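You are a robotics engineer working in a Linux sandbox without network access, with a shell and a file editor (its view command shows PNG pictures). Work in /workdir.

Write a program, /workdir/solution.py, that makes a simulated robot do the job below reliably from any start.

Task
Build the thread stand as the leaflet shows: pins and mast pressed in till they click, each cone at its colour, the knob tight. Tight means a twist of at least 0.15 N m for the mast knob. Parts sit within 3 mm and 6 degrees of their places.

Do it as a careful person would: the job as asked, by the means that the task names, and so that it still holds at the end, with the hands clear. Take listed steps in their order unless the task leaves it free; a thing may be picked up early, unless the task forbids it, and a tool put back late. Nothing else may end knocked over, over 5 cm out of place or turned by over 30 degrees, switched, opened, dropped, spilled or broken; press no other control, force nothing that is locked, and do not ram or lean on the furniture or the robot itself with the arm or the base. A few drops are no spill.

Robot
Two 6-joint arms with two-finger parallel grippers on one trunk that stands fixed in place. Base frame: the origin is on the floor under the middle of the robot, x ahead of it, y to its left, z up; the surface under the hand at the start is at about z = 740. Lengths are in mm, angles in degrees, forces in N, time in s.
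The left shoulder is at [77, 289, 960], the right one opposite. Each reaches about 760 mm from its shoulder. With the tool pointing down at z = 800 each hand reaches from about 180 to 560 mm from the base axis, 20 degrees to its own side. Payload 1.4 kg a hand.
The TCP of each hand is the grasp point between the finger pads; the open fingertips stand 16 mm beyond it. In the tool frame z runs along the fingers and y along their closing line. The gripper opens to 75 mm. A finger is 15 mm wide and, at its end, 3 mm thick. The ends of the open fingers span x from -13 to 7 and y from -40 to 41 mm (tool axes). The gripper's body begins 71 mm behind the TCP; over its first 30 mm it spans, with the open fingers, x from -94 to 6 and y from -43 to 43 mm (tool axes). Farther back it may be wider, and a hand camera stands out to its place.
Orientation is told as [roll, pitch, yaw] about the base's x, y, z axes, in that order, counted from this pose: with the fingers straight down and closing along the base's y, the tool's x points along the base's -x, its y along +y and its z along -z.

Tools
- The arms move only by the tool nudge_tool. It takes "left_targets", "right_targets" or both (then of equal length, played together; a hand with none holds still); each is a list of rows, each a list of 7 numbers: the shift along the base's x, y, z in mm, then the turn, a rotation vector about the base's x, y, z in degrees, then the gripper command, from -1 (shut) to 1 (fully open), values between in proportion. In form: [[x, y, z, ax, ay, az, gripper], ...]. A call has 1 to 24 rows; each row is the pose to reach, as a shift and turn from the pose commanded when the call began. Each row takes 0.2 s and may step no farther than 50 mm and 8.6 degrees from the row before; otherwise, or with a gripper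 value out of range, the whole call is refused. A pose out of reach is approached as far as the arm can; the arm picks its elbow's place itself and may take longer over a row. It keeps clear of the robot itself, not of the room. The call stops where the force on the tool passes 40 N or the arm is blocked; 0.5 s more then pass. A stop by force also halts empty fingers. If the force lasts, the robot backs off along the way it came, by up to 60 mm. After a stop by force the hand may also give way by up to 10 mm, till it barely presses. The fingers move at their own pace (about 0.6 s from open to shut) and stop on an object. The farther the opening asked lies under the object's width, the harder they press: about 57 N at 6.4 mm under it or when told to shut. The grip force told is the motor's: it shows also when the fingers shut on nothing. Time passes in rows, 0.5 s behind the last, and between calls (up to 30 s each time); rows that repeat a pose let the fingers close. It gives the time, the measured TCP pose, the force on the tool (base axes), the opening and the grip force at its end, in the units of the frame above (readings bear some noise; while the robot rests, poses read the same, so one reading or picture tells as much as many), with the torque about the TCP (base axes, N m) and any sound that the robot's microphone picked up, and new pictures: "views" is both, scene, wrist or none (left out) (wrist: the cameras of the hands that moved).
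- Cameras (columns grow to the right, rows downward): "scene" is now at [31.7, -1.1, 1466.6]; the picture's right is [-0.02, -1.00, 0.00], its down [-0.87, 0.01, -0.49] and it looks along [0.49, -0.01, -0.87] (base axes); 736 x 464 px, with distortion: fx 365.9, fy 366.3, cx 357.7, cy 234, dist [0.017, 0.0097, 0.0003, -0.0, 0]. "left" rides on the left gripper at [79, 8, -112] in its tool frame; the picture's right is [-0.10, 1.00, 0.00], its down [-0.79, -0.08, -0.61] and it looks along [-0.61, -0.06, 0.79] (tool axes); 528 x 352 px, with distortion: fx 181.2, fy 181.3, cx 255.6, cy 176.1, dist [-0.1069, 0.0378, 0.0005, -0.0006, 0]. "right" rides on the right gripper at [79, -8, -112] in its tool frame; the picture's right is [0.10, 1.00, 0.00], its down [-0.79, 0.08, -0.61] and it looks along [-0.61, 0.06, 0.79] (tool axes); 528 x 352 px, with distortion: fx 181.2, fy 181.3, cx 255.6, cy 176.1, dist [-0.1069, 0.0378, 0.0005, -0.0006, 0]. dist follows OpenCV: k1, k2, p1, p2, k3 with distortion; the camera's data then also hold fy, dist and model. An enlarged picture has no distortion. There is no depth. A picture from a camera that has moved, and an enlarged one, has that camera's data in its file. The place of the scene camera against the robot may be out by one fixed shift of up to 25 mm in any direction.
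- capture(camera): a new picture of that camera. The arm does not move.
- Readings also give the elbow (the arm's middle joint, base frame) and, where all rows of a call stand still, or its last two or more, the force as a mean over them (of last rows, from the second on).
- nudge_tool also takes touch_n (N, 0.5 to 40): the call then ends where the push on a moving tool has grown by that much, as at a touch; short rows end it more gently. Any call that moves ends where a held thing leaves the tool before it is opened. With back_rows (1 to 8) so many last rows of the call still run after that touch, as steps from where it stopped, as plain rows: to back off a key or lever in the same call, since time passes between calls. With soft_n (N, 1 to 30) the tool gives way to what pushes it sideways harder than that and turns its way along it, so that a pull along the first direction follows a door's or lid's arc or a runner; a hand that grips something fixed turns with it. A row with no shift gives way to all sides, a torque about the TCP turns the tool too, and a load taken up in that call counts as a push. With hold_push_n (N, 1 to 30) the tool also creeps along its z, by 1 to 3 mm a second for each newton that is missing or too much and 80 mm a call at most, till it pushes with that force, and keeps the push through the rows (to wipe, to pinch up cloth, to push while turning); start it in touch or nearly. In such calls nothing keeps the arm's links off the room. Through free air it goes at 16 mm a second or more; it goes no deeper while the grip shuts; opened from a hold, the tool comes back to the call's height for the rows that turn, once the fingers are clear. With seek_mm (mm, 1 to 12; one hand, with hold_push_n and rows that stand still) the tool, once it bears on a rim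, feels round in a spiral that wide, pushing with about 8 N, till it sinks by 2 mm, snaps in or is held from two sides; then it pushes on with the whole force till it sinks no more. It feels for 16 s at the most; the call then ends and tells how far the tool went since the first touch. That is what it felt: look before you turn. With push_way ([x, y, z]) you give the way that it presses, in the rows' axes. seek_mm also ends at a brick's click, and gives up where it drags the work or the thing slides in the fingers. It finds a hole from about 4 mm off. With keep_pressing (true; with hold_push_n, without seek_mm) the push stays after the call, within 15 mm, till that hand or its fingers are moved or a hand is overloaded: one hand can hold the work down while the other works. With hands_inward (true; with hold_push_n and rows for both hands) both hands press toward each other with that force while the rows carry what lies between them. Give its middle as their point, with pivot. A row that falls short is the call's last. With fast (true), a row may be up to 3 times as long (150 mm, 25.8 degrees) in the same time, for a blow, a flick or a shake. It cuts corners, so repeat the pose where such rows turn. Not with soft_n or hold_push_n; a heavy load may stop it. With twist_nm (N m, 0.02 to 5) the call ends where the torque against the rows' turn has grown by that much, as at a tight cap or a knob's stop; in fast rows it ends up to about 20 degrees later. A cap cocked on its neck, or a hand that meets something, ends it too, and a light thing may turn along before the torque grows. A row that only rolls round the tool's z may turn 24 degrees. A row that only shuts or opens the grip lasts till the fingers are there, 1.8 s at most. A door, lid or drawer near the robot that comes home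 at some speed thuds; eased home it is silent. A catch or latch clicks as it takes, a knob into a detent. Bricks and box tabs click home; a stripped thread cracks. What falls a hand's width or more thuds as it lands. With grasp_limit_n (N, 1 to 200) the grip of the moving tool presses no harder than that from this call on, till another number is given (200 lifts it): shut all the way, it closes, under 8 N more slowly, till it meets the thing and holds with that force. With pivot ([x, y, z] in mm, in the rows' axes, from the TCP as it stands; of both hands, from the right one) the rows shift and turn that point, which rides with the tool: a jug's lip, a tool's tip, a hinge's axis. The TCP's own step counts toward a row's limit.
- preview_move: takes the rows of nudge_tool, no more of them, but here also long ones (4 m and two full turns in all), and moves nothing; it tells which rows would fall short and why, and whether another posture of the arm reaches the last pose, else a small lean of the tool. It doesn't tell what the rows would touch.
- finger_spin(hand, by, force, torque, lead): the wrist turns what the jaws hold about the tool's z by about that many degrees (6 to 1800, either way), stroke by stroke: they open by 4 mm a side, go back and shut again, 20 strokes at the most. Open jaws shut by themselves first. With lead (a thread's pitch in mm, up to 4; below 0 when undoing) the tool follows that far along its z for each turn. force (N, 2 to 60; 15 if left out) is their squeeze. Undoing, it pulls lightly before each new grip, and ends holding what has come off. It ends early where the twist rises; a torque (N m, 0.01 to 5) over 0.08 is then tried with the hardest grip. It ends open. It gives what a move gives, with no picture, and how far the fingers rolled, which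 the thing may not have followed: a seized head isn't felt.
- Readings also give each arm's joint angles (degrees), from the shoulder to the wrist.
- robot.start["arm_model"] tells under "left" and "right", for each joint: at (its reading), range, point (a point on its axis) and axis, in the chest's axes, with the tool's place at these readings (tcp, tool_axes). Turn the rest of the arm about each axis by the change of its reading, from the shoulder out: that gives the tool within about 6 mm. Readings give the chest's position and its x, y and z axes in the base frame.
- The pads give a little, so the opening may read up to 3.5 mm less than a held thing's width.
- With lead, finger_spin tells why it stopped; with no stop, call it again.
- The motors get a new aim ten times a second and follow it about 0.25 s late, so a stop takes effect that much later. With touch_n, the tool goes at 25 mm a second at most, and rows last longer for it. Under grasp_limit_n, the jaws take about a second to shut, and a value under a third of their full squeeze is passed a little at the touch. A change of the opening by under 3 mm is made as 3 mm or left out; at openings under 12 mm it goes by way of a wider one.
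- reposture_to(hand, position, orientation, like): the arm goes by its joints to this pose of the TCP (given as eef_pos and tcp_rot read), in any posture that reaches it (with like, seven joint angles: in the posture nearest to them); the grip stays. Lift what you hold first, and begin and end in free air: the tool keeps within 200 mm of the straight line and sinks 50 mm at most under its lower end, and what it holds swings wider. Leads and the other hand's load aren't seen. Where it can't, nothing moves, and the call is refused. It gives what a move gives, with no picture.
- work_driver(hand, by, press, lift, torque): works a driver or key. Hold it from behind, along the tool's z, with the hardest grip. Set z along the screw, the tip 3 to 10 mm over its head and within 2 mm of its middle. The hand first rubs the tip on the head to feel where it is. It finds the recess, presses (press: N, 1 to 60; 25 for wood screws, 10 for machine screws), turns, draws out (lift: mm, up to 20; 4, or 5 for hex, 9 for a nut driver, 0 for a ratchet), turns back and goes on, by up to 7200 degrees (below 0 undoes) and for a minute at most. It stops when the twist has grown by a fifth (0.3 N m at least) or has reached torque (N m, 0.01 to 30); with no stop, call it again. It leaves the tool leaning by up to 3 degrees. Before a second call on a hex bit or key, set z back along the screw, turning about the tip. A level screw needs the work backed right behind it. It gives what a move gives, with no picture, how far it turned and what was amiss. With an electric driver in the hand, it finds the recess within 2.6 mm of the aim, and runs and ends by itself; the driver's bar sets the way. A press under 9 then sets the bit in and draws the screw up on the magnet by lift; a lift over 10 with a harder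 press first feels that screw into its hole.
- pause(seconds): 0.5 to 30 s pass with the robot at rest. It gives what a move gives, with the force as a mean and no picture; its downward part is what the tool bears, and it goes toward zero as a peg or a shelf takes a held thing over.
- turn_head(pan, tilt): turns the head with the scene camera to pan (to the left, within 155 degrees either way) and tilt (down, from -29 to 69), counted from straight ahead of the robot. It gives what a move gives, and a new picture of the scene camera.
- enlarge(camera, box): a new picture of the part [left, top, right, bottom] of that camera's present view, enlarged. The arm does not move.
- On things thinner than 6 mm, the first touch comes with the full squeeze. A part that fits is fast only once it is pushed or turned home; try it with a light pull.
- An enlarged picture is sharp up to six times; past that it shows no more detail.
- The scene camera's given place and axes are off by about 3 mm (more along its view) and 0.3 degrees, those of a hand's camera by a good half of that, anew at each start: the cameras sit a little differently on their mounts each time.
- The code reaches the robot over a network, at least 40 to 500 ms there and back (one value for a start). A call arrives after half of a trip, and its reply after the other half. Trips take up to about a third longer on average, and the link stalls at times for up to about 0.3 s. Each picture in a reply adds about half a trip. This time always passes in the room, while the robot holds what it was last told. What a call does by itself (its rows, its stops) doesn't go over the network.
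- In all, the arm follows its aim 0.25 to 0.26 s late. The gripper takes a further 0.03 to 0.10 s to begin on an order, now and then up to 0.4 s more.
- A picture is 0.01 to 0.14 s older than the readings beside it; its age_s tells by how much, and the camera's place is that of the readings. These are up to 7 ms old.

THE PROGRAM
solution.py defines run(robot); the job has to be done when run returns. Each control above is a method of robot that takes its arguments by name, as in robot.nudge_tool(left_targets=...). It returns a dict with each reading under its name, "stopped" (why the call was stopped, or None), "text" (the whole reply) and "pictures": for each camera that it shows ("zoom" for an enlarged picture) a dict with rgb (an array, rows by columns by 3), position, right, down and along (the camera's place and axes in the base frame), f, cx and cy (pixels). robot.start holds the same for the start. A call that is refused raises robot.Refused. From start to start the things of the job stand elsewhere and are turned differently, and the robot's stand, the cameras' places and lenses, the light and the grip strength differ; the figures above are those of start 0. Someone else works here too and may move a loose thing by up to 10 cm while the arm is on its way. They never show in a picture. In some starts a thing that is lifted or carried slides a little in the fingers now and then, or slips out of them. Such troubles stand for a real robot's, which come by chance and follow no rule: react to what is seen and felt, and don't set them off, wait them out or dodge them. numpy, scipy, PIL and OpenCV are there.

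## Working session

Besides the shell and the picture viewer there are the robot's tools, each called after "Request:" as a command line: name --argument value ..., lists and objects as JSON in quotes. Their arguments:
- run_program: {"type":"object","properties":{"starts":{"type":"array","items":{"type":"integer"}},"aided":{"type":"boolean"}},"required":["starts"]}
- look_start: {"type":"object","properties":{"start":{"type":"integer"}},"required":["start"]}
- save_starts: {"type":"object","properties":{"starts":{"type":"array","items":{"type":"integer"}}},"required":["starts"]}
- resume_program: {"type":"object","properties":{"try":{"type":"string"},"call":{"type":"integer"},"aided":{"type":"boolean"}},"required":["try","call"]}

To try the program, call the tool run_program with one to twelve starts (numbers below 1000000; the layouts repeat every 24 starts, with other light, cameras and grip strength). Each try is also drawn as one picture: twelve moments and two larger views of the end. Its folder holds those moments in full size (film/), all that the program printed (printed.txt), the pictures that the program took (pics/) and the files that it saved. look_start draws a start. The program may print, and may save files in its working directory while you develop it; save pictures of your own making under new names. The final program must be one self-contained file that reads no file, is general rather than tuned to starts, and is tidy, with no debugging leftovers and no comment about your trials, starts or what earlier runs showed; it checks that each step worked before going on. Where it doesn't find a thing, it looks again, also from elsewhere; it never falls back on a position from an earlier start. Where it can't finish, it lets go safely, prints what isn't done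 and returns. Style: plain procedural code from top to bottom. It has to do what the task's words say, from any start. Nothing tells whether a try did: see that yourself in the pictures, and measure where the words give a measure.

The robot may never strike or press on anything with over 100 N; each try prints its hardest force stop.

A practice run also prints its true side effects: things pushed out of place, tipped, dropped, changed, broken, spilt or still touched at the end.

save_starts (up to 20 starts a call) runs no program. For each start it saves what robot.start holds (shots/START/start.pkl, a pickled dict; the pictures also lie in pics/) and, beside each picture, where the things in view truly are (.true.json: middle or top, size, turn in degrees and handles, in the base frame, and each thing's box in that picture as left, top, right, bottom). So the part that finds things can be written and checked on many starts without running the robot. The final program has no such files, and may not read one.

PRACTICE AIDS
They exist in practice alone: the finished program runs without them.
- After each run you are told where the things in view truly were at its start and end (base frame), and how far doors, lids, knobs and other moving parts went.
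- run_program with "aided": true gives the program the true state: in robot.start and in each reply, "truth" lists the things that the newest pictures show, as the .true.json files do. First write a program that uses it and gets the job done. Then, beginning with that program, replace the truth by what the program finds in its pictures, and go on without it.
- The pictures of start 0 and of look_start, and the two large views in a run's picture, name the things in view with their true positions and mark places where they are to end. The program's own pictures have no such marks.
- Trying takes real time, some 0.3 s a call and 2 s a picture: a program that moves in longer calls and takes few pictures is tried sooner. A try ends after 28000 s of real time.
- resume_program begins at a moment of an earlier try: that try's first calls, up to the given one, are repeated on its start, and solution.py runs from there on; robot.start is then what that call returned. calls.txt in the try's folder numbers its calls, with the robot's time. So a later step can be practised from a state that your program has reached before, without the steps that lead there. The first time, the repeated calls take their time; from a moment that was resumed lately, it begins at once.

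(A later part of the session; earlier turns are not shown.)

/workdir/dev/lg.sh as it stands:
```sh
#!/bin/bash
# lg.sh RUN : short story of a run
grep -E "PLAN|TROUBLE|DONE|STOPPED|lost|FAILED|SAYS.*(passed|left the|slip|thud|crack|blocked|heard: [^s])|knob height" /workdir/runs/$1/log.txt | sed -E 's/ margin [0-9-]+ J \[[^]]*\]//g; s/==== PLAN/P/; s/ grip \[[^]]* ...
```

```bash
cd /workdir/dev; for s in 44 28 61; do echo "=== $s"; ./lg.sh 021_start$s 150 | grep -v "DONE pin\|P pin" ; done; cat seg.sh
```

```text
=== 44
[186 223s] P disc right 8.63 from [-110. 240. -10.] up to [ -0. -122. 0.] last tilt 30 > tilt 30
[214 264s] DONE disc [-0.4 -0.3 0. ]
[214 264s] P disc right 8.7 from [-195. 240. -10.] up to [ -0. -52. 0.] last tilt 20 > tilt 20
[242 304s] DONE disc [0.7 0.6 0. ]
[242 304s] P disc left 8.64 from [-110. 325. -10.] up to [ 0. 52. 0.] last tilt 25 > tilt 25
[280 349s] DONE disc [-0.2 0.3 0. ]
[280 349s] P disc left 8.26 from [-195. 325. -10.] up to [ 0. 122. 0.] last tilt 20 > tilt 20
[307 386s] DONE disc [ 0.9 -0.2 0. ]
[312 386s] P holder right 8.41 from [-119. -58. -18.] up to [ 0. 122. 5.] last tilt 30 > tilt 30
[342 428s] DONE holder [1.7 0.8 0. ]
[342 428s] P holder right 10.16 from [-204. -363. -18.] up to [ 0. 52. 5.] last tilt 30 > tilt 30
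[372 479s] DONE holder [ 0.9 -1. 0. ]
[372 479s] P holder right 14.76 from [-118. -397. -16.] LYING to [ -0. -52. 5.] last tilt 41 > tilt 60
[403 521s] DONE holder [0.5 0. 0. ]
[403 521s] P holder right 24.31 from [ 69. -403. -16.] LYING to [-189. -205. -4.] VIA tilt 15 > tilt 1
[405 527s] locate FAILED
[435 572s] P holder right 13.49 from [-188. -203. -5.] LYING to [ -0. -122. 5.] last tilt 38 > tilt 60
[462 613s] DONE holder [ 0.2 -0.6 0. ]
[467 613s] P red right 7.59 from [-16. 214. -18.] up to [ -0. -52. 5.] last tilt 38 > tilt 38
[490 654s] DONE red [ 2.5 0.4 -0. ]
[490 654s] P green left 7.24 from [ 74. 337. -18.] up to [ 0. 52. 5.] last tilt 30 > tilt 30
[516 695s] DONE green [ 2.2 -0.4 -0. ]
[516 695s] P yellow left 7.0 from [-23. 334. -18.] up to [ 0. 122. 5.] last tilt 30 > tilt 30
[540 731s] DONE yellow [ 2.8 -0.3 0. ]
[540 731s] P blue left 13.85 from [150. 301. -29.] up to [ -0. -122. 5.] last tilt 53 > tilt 52
[542 737s] locate FAILED
[568 776s] DONE blue [ 2.5 -0.5 -0. ]
[570 776s] P mast right 7.22 from [-190. -311. -18.] up to [ 0. 0. -12.] last tilt 23 > tilt 23
[602 819s] DONE mast [-0.2 0.1 -0. ]
[604 819s] P bar right 11.34 from [-170. 10. -10.] up to [ 0. 0. 148.] last tilt 25 > tilt 25
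[635 860s] DONE bar [-0.3 0.4 -0. ]
[637 860s] P knob right 9.12 from [ -70. -189. -18.] up to [ 0. 0. 162.] last tilt 30 > tilt 30
[663 892s] DONE knob [ 0.7 -0.1 0. ]
[779 1147s] knob height 0.93 0.2
[820 1215s] knob height 0.91 -0.52
=== 28
[163 206s] P disc right 8.98 from [-195. 240. -10.] up to [ -0. -122. 0.] last tilt 30 > tilt 30
[166 218s] locate FAILED
[192 251s] DONE disc [0.5 0.5 0. ]
[192 251s] P disc left 9.18 from [-110. 240. -10.] up to [ -0. -52. 0.] last tilt 45 > tilt 45
[221 292s] DONE disc [0. 0.8 0. ]
[221 292s] P disc left 9.5 from [-110. 325. -10.] up to [ 0. 52. 0.] last tilt 35 > tilt 35
[246 326s] DONE disc [-0.1 1. 0. ]
[246 326s] P disc left 7.97 from [-195. 325. -10.] up to [ 0. 122. 0.] last tilt 25 > tilt 25
[274 363s] DONE disc [ 0.7 -0.3 0. ]
[279 363s] P holder left 8.51 from [-231. -82. -18.] up to [ 0. 122. 5.] last tilt 30 > tilt 30
[311 409s] DONE holder [ 1.5 -0.1 0. ]
[311 409s] P holder right 8.66 from [-192. -200. -18.] up to [ 0. 52. 5.] last tilt 30 > tilt 30
[314 414s] TROUBLE the holder is not where it was
[319 421s] P holder right 8.83 from [-219. -144. -18.] up to [ 0. 52. 5.] last tilt 30 > tilt 30
[349 464s] DONE holder [ 0.1 -1.1 0. ]
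[349 464s] P holder right 9.34 from [-131. -345. -18.] up to [ -0. -52. 5.] last tilt 22 > tilt 23
[376 504s] DONE holder [1.4 0. 0. ]
[376 504s] P holder right 10.06 from [-249. -396. -16.] LYING to [ -0. -122. 5.] last tilt 38 > tilt 60
[403 544s] DONE holder [ 0.3 -0.6 0. ]
[408 544s] P red left 8.11 from [-18. 208. -18.] up to [ -0. -52. 5.] last tilt 45 > tilt 45
[429 586s] DONE red [1.6 0.5 0. ]
[429 586s] P green left 7.52 from [ 56. 352. -18.] up to [ 0. 52. 5.] last tilt 38 > tilt 38
[431 597s] locate FAILED
[456 632s] DONE green [0.6 0.3 0. ]
[456 632s] P yellow left 7.06 from [ -9. 362. -18.] up to [ 0. 122. 5.] last tilt 30 > tilt 30
[481 674s] DONE yellow [2.7 0.8 0. ]
[481 674s] P blue left 21.32 from [138. 275. -5.] LYING to [-170. -179. 6.] VIA tilt 47 > tilt 47
[484 686s] locate FAILED
[508 722s] P blue right 9.63 from [-168. -179. 6.] LYING to [ -0. -122. 5.] last tilt 35 > tilt 60
[531 758s] DONE blue [ 0.8 -1.8 -0. ]
[533 758s] P mast right 7.47 from [-190. -311. -18.] up to [ 0. 0. -12.] last tilt 30 > tilt 30
[569 808s] DONE mast [-0. -0.1 0.1]
[571 808s] P bar right 13.64 from [-170. 10. -10.] up to [ 0. 0. 148.] last tilt 50 > tilt 50
[604 848s] DONE bar [-0.1 -0.3 -0. ]
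[606 848s] P knob right 9.65 from [ -57. -217. -18.] up to [ 0. 0. 162.] last tilt 38 > tilt 38
[639 890s] DONE knob [ 0.9 -0.1 0. ]
[833 1250s] knob height 0.95 -0.27
=== 61
[184 260s] P disc left 8.27 from [-111. 325. -10.] up to [ 0. -122. 0.] last tilt 20 > tilt 20
[229 323s] DONE disc [1. 0.3 0. ]
[229 323s] P disc left 7.82 from [-110. 240. -10.] up to [ 0. -52. 0.] last tilt 15 > tilt 15
[256 363s] DONE disc [0.9 0.2 0. ]
[256 363s] P disc left 8.28 from [-196. 325. -10.] up to [-0. 52. 0.] last tilt 5 > tilt 5
[258 367s] locate FAILED
[282 402s] DONE disc [ 0.9 -0.3 0. ]
[282 402s] P disc left 8.21 from [-196. 240. -10.] up to [ -0. 122. 0.] last tilt 10 > tilt 10
[307 438s] DONE disc [1. 0.1 0. ]
[312 438s] P holder left 8.5 from [-142. -176. -18.] up to [ -0. 122. 5.] last tilt 23 > tilt 23
[342 488s] DONE holder [ 1.4 -0. 0. ]
[342 488s] P holder right 8.58 from [ -52. -289. -18.] up to [-0. 52. 5.] last tilt 38 > tilt 38
[370 533s] DONE holder [1.8 0.3 0. ]
[370 533s] P holder right 7.86 from [ -64. -228. -18.] up to [ 0. -52. 5.] last tilt 23 > tilt 23
[399 577s] DONE holder [ 1.1 -0. 0. ]
[399 577s] P holder right 7.65 from [-105. -328. -18.] up to [ 0. -122. 5.] last tilt 15 > tilt 15
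[428 619s] DONE holder [1. 0.2 0. ]
[433 619s] P blue left 7.23 from [ 72. 219. -18.] up to [ 0. -122. 5.] last tilt 30 > tilt 30
[457 664s] DONE blue [0.9 1.3 0. ]
[457 664s] P red left 7.02 from [-25. 240. -18.] up to [ 0. -52. 5.] last tilt 30 > tilt 30
[481 706s] DONE red [ 3. 0.3 -0. ]
[481 706s] P green left 6.91 from [101. 361. -18.] up to [-0. 52. 5.] last tilt 23 > tilt 23
[483 712s] locate FAILED
[502 742s] DONE green [ 3. 1.5 -0. ]
[502 742s] P yellow left 7.05 from [-15. 343. -18.] up to [ -0. 122. 5.] last tilt 30 > tilt 30
[527 782s] DONE yellow [ 3. -0.6 -0. ]
[529 782s] P mast right 9.57 from [-190. -311. -18.] up to [ 0. 0. -12.] last tilt 30 > tilt 30
[535 792s] TROUBLE the fingers met something above the mast
[540 798s] P mast right 10.81 from [-189. -312. -16.] up to [ 0. 0. -12.] last tilt 30 > tilt 30
[547 809s] TROUBLE the fingers met something above the mast
[552 815s] P mast right 11.89 from [-190. -311. -16.] up to [ 0. 0. -12.] last tilt 30 > tilt 30
[560 826s] TROUBLE the fingers met something above the mast
[565 833s] P mast right 10.52 from [-190. -311. -16.] up to [ 0. 0. -12.] last tilt 30 > tilt 30
[573 844s] TROUBLE the fingers met something above the mast
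[578 851s] P mast right 12.71 from [-190. -311. -16.] up to [ 0. 0. -12.] last tilt 30 > tilt 30
[586 862s] TROUBLE the fingers met something above the mast
[591 868s] P mast right 12.93 from [-190. -311. -16.] up to [ 0. 0. -12.] last tilt 30 > tilt 30
[600 881s] TROUBLE the fingers met something above the mast
[605 887s] P mast right 9.78 from [-190. -311. -16.] up to [ 0. 0. -12.] last tilt 30 > tilt 30
[612 898s] TROUBLE the fingers met something above the mast
[617 904s] P mast right 11.35 from [-190. -311. -16.] up to [ 0. 0. -12.] last tilt 30 > tilt 30
[625 915s] TROUBLE the fingers met something above the mast
[630 922s] P mast right 10.82 from [-190. -311. -16.] up to [ 0. 0. -12.] last tilt 30 > tilt 30
[638 933s] TROUBLE the fingers met something above the mast
[643 939s] P mast right 10.63 from [-190. -311. -16.] up to [ 0. 0. -12.] last tilt 30 > tilt 30
[650 950s] TROUBLE the fingers met something above the mast
[655 956s] P mast right 13.31 from [-189. -311. -16.] up to [ 0. 0. -12.] last tilt 30 > tilt 30
[663 967s] TROUBLE the fingers met something above the mast
[668 974s] P mast right 10.5 from [-190. -311. -16.] up to [ 0. 0. -12.] last tilt 30 > tilt 30
[675 984s] TROUBLE the fingers met something above the mast
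[680 990s] P mast right 15.09 from [-190. -311. -16.] up to [ 0. 0. -12.] last tilt 38 > tilt 38
[687 1000s] TROUBLE the fingers met something above the mast
[689 1004s] STOPPED a mast is not in its place ['mast', 'guide bar', 'knob', 'last check']
#!/bin/bash
# seg.sh RUN lo hi [width]
awk -v lo=$2 -v hi=$3 '{n=substr($1,2)+0} n>=lo && n<=hi' /workdir/runs/$1/log.txt | grep -v -E "^\S+ \S+ +(lead|travel)|None \| stops so far" | sed -E 's/ +/ /g; s/stops so far.*//; s/\[ /[/g; s/ \]/]/g; s/; the commanded pose[^|]*//; s/SAYS nudge_tool //; s/the force on the tool changed by as much as was asked/TOUCH/; s/ \((left|right) hand\)//; s/ T \[[^]]*\]//; s/ at \[[^]]*\]//; s/ (left|right) / /' | cut -c1-${4:-170}
```

```bash
cd /workdir/dev; ./seg.sh 021_start61 527 548 220; grep -E "^\[(529|540) .*PLAN" ../runs/021_start61/log.txt; ls ../runs/021_start61 | head -0; ls ../runs/021_start61 | grep -E "^05[23]"
```

```text
[527 782s] say inspect yellow 0.84 0.7 [3. -0.6 -0. 0. -0.2 0.] True
[527 782s] say DONE yellow [3. -0.6 -0.]
[529 782s] say inspect mast 0.68 0.8 [0.2 -0. 0.1 -0. 0. -0.1] False
[529 782s] ==== PLAN mast 9.57 from [-190. -311. -18.] up to [0. 0. -12.] last grip [-3.2 -0. 138.5] tilt 30 margin 24 J [17. -28. 150. 35. 100. 18.] > tilt 30 margin 24 J [46. 51. 52. 60. 112. 44.] cpu 51
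[531 787s] locate [-0.1 0.6 -0.3 0.5 -0.1 0.] 0.93 205
[532 787s] take mast [0.4 -0.1 1.9 -0.1 0.1 0.5] 0.92 ev 0.86 w 28.3
[533 789s] settle 1 [0.5 -0.5 0.] 0.09 [-0.4 -0.6 0.4]
[534 789s] stopped in row 5: TOUCH| hand out of reach, approached as far as the arm can: row 5 (row 5: the arm would meet the robot's body; short by 6.0 mm and 0.0 degrees)
[535 791s] stopped in row 3: TOUCH| hand out of reach, approached as far as the arm can: row 3 (row 3: the arm would meet the robot's body; short by 6.0 mm and 0.0 degrees)
[535 792s] say TROUBLE the fingers met something above the mast
[540 798s] say inspect mast 0.71 0.81 [0. -0.2 -0.3 -0.3 -0.5 -0.4] False
[540 798s] ==== PLAN mast 10.81 from [-189. -312. -16.] up to [0. 0. -12.] last grip [-3.2 -0. 138.5] tilt 30 margin 24 J [18. -28. 150. 35. 101. 18.] > tilt 30 margin 25 J [46. 51. 52. 61. 113. 44.] cpu 51
[542 802s] locate [-0.4 -0.1 -0.2 0.1 -0. -0.1] 0.97 216
[543 802s] take mast [-0.4 0.4 0.5 0.3 0.4 0.6] 0.87 ev 0.87 w 28.3
[545 806s] settle 2 [-0.1 0.1 0.] -0.57 [0.1 0.1 -0.1]
[546 806s] stopped in row 5: TOUCH| hand out of reach, approached as far as the arm can: row 5 (row 5: the arm would meet the robot's body; short by 4.0 mm and 0.0 degrees)
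[547 808s] stopped in row 3: TOUCH| hand out of reach, approached as far as the arm can: row 3 (row 3: the arm would meet the robot's body; short by 7.0 mm and 0.0 degrees)
[547 809s] say TROUBLE the fingers met something above the mast
[529 782s] ==== PLAN mast right 9.57 from [-190. -311.  -18.] up to [  0.   0. -12.] last grip [ -3.2  -0.  138.5] tilt 30 margin 24 J [ 17. -28. 150.  35. 100.  18.] > tilt 30 margin 24 J [ 46.  51.  52.  60. 112.  44.] cpu 51
[540 798s] ==== PLAN mast right 10.81 from [-189. -312.  -16.] up to [  0.   0. -12.] last grip [ -3.2  -0.  138.5] tilt 30 margin 24 J [ 18. -28. 150.  35. 101.  18.] > tilt 30 margin 25 J [ 46.  51.  52.  61. 113.  44.] cpu 51
0527_inspect.jpg
0527_inspect.pkl
0527_survey.jpg
0527_survey.pkl
0529_inspect.jpg
0529_inspect.pkl
0529_survey.jpg
0529_survey.pkl
0532_take.jpg
0532_take.pkl
```

```bash
cd /workdir/dev; ./seg.sh 021_start43 860 990 200 | grep -v "locate\|settle" | head -120
```

```text
[862 1305s] shut miss [1. 1.1 -0.7 0.5 0.1 0.6] F [3.7, -0.4, 3.6] w 23.9 g 29.1
[863 1305s] stopped in row 5: the torque grew by the amount asked| 
[863 1307s] stroke -0.4 miss [1.2 -0.5 -0.1 0.1 -0.6 0.5] F [-3.9, -0.9, -3.0] w 23.7 g 28.6
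[869 1314s] shut miss [1.1 -0.6 0.2 -0. -0. -0.] F [2.2, 1.3, -0.4] w 23.7 g 42.6
[870 1315s] tighten 0.06 miss [0.3 0.1 -0. 0.3 -0.4 1.2] F [6.5, 1.3, 0.4] w 23.7 g 42.5
[871 1316s] tighten 0.06 miss [0.2 1.4 -0. 0.4 -0.4 1.6] F [5.5, 0.7, 0.6] w 23.7 g 42.7
[872 1317s] tighten 0.06 miss [0. 1.7 0. 0.4 -0.5 1.5] F [5.6, 1.1, 0.2] w 23.7 g 42.6
[873 1318s] tighten 0.06 miss [-0.2 1.3 -0. 0.4 -0.5 1.6] F [3.7, -0.4, 0.0] w 23.7 g 42.4
[878 1324s] shut miss [-0.3 -0.1 0.9 -0.1 0.1 0.] F [2.1, -1.1, 2.5] w 23.5 g 44.1
[879 1325s] tighten 0.06 miss [-0.7 0.8 0.8 0.7 -0.4 1.1] F [3.8, -1.6, 4.2] w 23.7 g 44.8
[880 1326s] tighten 0.06 miss [-1. 0.5 0.9 0.8 -0.4 1.2] F [3.5, -1.1, 4.6] w 23.7 g 44.1
[884 1334s] say knob height 0.92 -0.08
[885 1334s] say bar turn 6.19 0.98 [-0.4 0.5 -0.]
[894 1350s] pushed the bar miss [-7.5 0.3 -3.8 0.2 1.7 -1.] F [-5.7, 2.2, -1.3] w 1.8 g 0.0
[898 1359s] say bar turn 6.04 0.98 [-0.4 0.5 -0.]
[908 1377s] shut miss [0.3 -1. -0.1 -0. -0.1 -0.1] F [-0.9, 0.1, -0.2] w 23.9 g 28.3
[909 1377s] stopped in row 3: the torque grew by the amount asked| 
[909 1379s] stroke -0.1 miss [-0.7 -3.3 -0.7 -0.7 -0.5 0.1] F [-4.0, 0.4, -0.8] w 23.7 g 26.3
[916 1386s] shut miss [0. 0.5 -0.5 -0.1 0.1 -0.2] F [4.9, 1.2, 0.0] w 23.7 g 43.8
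[917 1387s] tighten 0.1 miss [0.1 1.6 -0.4 0.6 -0.6 1.2] F [5.1, 0.8, 1.0] w 23.7 g 44.5
[918 1388s] tighten 0.1 miss [0.4 1.9 -0.5 0.6 -0.7 1.4] F [4.6, 0.5, 1.3] w 23.7 g 42.9
[919 1390s] tighten 0.1 miss [0.4 1.3 -0.3 0.5 -0.5 1.4] F [2.6, 0.5, -0.3] w 23.7 g 42.4
[920 1391s] tighten 0.1 miss [0. 1.5 -0.4 0.4 -0.6 1.7] F [2.7, 0.3, -0.2] w 23.7 g 42.9
[921 1392s] tighten 0.1 miss [-0.3 1.2 -0.3 0.1 -0.8 1.8] F [5.5, 0.4, 2.0] w 23.5 g 42.3
[928 1400s] shut miss [0.4 0.7 1.3 -0.1 0.2 0.] F [-3.1, -1.1, -0.1] w 23.7 g 44.0
[929 1401s] tighten 0.1 miss [-0.1 1.5 1.3 0.6 -0.8 1.7] F [3.9, -2.3, 5.7] w 23.7 g 44.0
[930 1402s] tighten 0.1 miss [0. 1.6 1.3 1.1 -1. 2.3] F [2.3, -1.3, 3.9] w 23.7 g 43.7
[931 1403s] tighten 0.1 miss [0.1 1.9 1. 0.8 -1. 2.] F [3.1, -1.8, 3.9] w 23.7 g 43.1
[932 1404s] tighten 0.1 miss [0.5 1.9 1.2 1.1 -0.8 1.9] F [0.1, -1.1, 1.0] w 23.7 g 42.2
[933 1405s] tighten 0.1 miss [0.3 2.1 1.1 1. -0.9 1.9] F [3.8, -0.3, 4.5] w 23.7 g 42.3
[937 1413s] say knob height 0.93 -0.12
[938 1413s] say bar turn 5.96 0.98 [-0.4 0.5 -0.]
[948 1430s] pushed the bar miss [-7.3 -0.8 -2.1 0.3 1.6 -0.6] F [-4.7, 1.5, -0.9] w 1.8 g 0.1
[952 1440s] say bar turn 5.73 0.96 [-0.5 0.6 -0.]
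[963 1459s] shut miss [0.1 -0.7 0.8 0.1 0.2 0.1] F [-5.4, 0.5, -0.9] w 23.9 g 29.4
[964 1459s] stopped in row 3: the torque grew by the amount asked| 
[964 1460s] stroke -0.1 miss [1.2 -1.7 0.6 -0. -0. 1.4] F [-1.8, 0.7, 0.6] w 24.2 g 29.3
[971 1468s] shut miss [-0. -0.8 -2. -0.2 0.1 0.1] F [-2.1, 0.9, 0.2] w 23.9 g 43.8
[972 1469s] tighten 0.1 miss [0.2 0.7 -2.2 0.2 -0.1 1.5] F [3.6, 0.6, 0.0] w 23.9 g 43.8
[973 1470s] tighten 0.1 miss [-0.2 0.4 -2.2 0.3 -0.2 1.4] F [4.5, 0.9, -0.3] w 23.9 g 43.5
[974 1471s] tighten 0.1 miss [-0.6 1.4 -2.2 0.4 -0.4 1.6] F [5.3, 0.5, 1.0] w 23.9 g 43.4
[980 1477s] shut miss [0.8 0.4 1.8 -0.2 0. -0.1] F [4.4, 1.4, 2.9] w 23.5 g 44.9
[981 1478s] tighten 0.1 miss [0.1 1.3 1.6 0.8 -0.9 1.5] F [4.2, 0.1, 3.7] w 23.7 g 45.2
[982 1479s] tighten 0.1 miss [0.1 1.8 1.4 1.1 -0.9 2.] F [0.8, -1.4, 1.3] w 23.7 g 46.0
[983 1480s] tighten 0.1 miss [0.3 1.7 1.4 0.9 -1. 2.2] F [3.1, -0.7, 2.1] w 23.7 g 45.4
[987 1488s] say knob height 0.93 -0.1
[988 1488s] say bar turn 5.66 0.99 [-0.5 0.5 -0.]
```

```bash
cd /workdir/runs; for s in 31 43 44 28; do echo == $s; grep -E "bar turn|pushed the bar|knob height|inspect bar|bar above" 021_start$s/log.txt | sed -E 's/ +/ /g; s/ at \[[^]]*\]//; s/ T \[[^]]*\]//' | cut -c1-150; done
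```

```text
== 31
[615 1056s] say inspect bar 0.94 0.97 [ 0.4 0.1 -0. -0. 0.1 0. ] False
[641 1096s] say bar above its seat 1.34
[647 1107s] say inspect bar 1.05 0.97 [ 0.3 0.2 -0. -0.3 0. 2.6] True
[676 1150s] say bar turn 2.73 0.97 [ 0.2 0.2 -0. ]
[684 1169s] pushed the bar left miss [ 1.6 -3. 2.3 -0.7 -0.8 -0.1] F [-3.3, 1.7, -0.9] w 2.0 g 0.1
[688 1178s] say bar turn -0.13 0.99 [ 0.3 0.1 -0. ]
[966 1694s] say knob height 0.94 0.62
[967 1694s] say bar turn 4.9 0.97 [ 0.2 0.2 -0. ]
[974 1710s] pushed the bar left miss [-5.9 -1.1 -4.4 0.3 1.6 -0.3] F [-6.7, 1.2, 1.1] w 1.7 g 0.1
[978 1720s] say bar turn 4.69 0.97 [ 0.2 0.2 -0. ]
[1011 1775s] say knob height 0.94 0.63
[1012 1775s] say bar turn 4.66 0.96 [ 0.3 0.2 -0. ]
[1021 1794s] pushed the bar left miss [-5.5 -0.4 -1.3 -0.4 1. -0.4] F [-5.3, 2.0, -1.5] w 1.7 g 0.1
[1025 1804s] say bar turn 4.48 0.96 [ 0.3 0.2 -0. ]
[1059 1860s] say knob height 0.93 0.71
[1060 1860s] say bar turn 4.42 0.97 [ 0.3 0.2 -0. ]
== 43
[619 875s] say inspect bar 0.89 0.98 [ 0.5 0.2 -0. -0. 0. -0. ] False
[645 912s] say bar above its seat 0.49
[650 921s] say inspect bar 0.94 0.99 [ 0.5 0.4 -0. -0. 0. 0. ] True
[680 955s] say bar turn 0.04 0.98 [0.2 0.2 0. ]
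[884 1334s] say knob height 0.92 -0.08
[885 1334s] say bar turn 6.19 0.98 [-0.4 0.5 -0. ]
[894 1350s] pushed the bar left miss [-7.5 0.3 -3.8 0.2 1.7 -1. ] F [-5.7, 2.2, -1.3] w 1.8 g 0.0
[898 1359s] say bar turn 6.04 0.98 [-0.4 0.5 -0. ]
[937 1413s] say knob height 0.93 -0.12
[938 1413s] say bar turn 5.96 0.98 [-0.4 0.5 -0. ]
[948 1430s] pushed the bar left miss [-7.3 -0.8 -2.1 0.3 1.6 -0.6] F [-4.7, 1.5, -0.9] w 1.8 g 0.1
[952 1440s] say bar turn 5.73 0.96 [-0.5 0.6 -0. ]
[987 1488s] say knob height 0.93 -0.1
[988 1488s] say bar turn 5.66 0.99 [-0.5 0.5 -0. ]
[996 1504s] pushed the bar left miss [-5.8 1.6 -4.2 0.3 1.7 -0.5] F [-5.7, 1.2, 0.1] w 1.8 g 0.0
[1000 1512s] say bar turn 5.28 0.97 [-0.5 0.5 -0. ]
[1031 1557s] say knob height 0.93 -0.1
[1032 1557s] say bar turn 5.24 0.97 [-0.5 0.5 -0. ]
[1040 1572s] pushed the bar left miss [-5.9 -0.8 -4.3 0.1 1.3 -0.6] F [-5.5, 2.6, -0.4] w 1.8 g 0.0
[1044 1581s] say bar turn 5.1 0.95 [-0.5 0.5 -0. ]
[1084 1638s] say knob height 0.91 -0.08
[1085 1638s] say bar turn 5.07 0.96 [-0.5 0.5 -0. ]
[1093 1653s] pushed the bar left miss [-6.4 -3.4 -3.3 -0.3 1.3 -0.5] F [-5.2, 1.8, -1.5] w 1.8 g 0.1
[1097 1662s] say bar turn 4.89 0.97 [-0.5 0.5 -0. ]
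== 44
[604 819s] say inspect bar 0.81 0.86 [ 0.1 0.3 -0. -0. 0. -0. ] False
[630 853s] say bar above its seat -0.41
[635 860s] say inspect bar 0.88 0.99 [-0.3 0.4 -0. 0. -0. 0.2] True
[664 892s] say bar turn 0.09 0.99 [-0.3 0.1 -0. ]
[779 1147s] say knob height 0.93 0.2
[780 1147s] say bar turn 1.93 0.96 [-0.4 0.5 -0.1]
[820 1215s] say knob height 0.91 -0.52
[821 1215s] say bar turn 2.26 0.98 [-0.4 0.6 -0.1]
== 28
[571 808s] say inspect bar 0.9 0.97 [ 0.6 0.2 -0. -0. 0.1 -0. ] False
[598 838s] say bar above its seat 0.24
[604 848s] say inspect bar 1.04 0.98 [-0.1 -0.3 -0. -0.1 0.1 0.6] True
[640 890s] say bar turn 0.49 0.98 [0.5 0.1 0. ]
[833 1250s] say knob height 0.95 -0.27
[834 1250s] say bar turn 1.71 1.0 [-0.6 0.6 -0. ]
```

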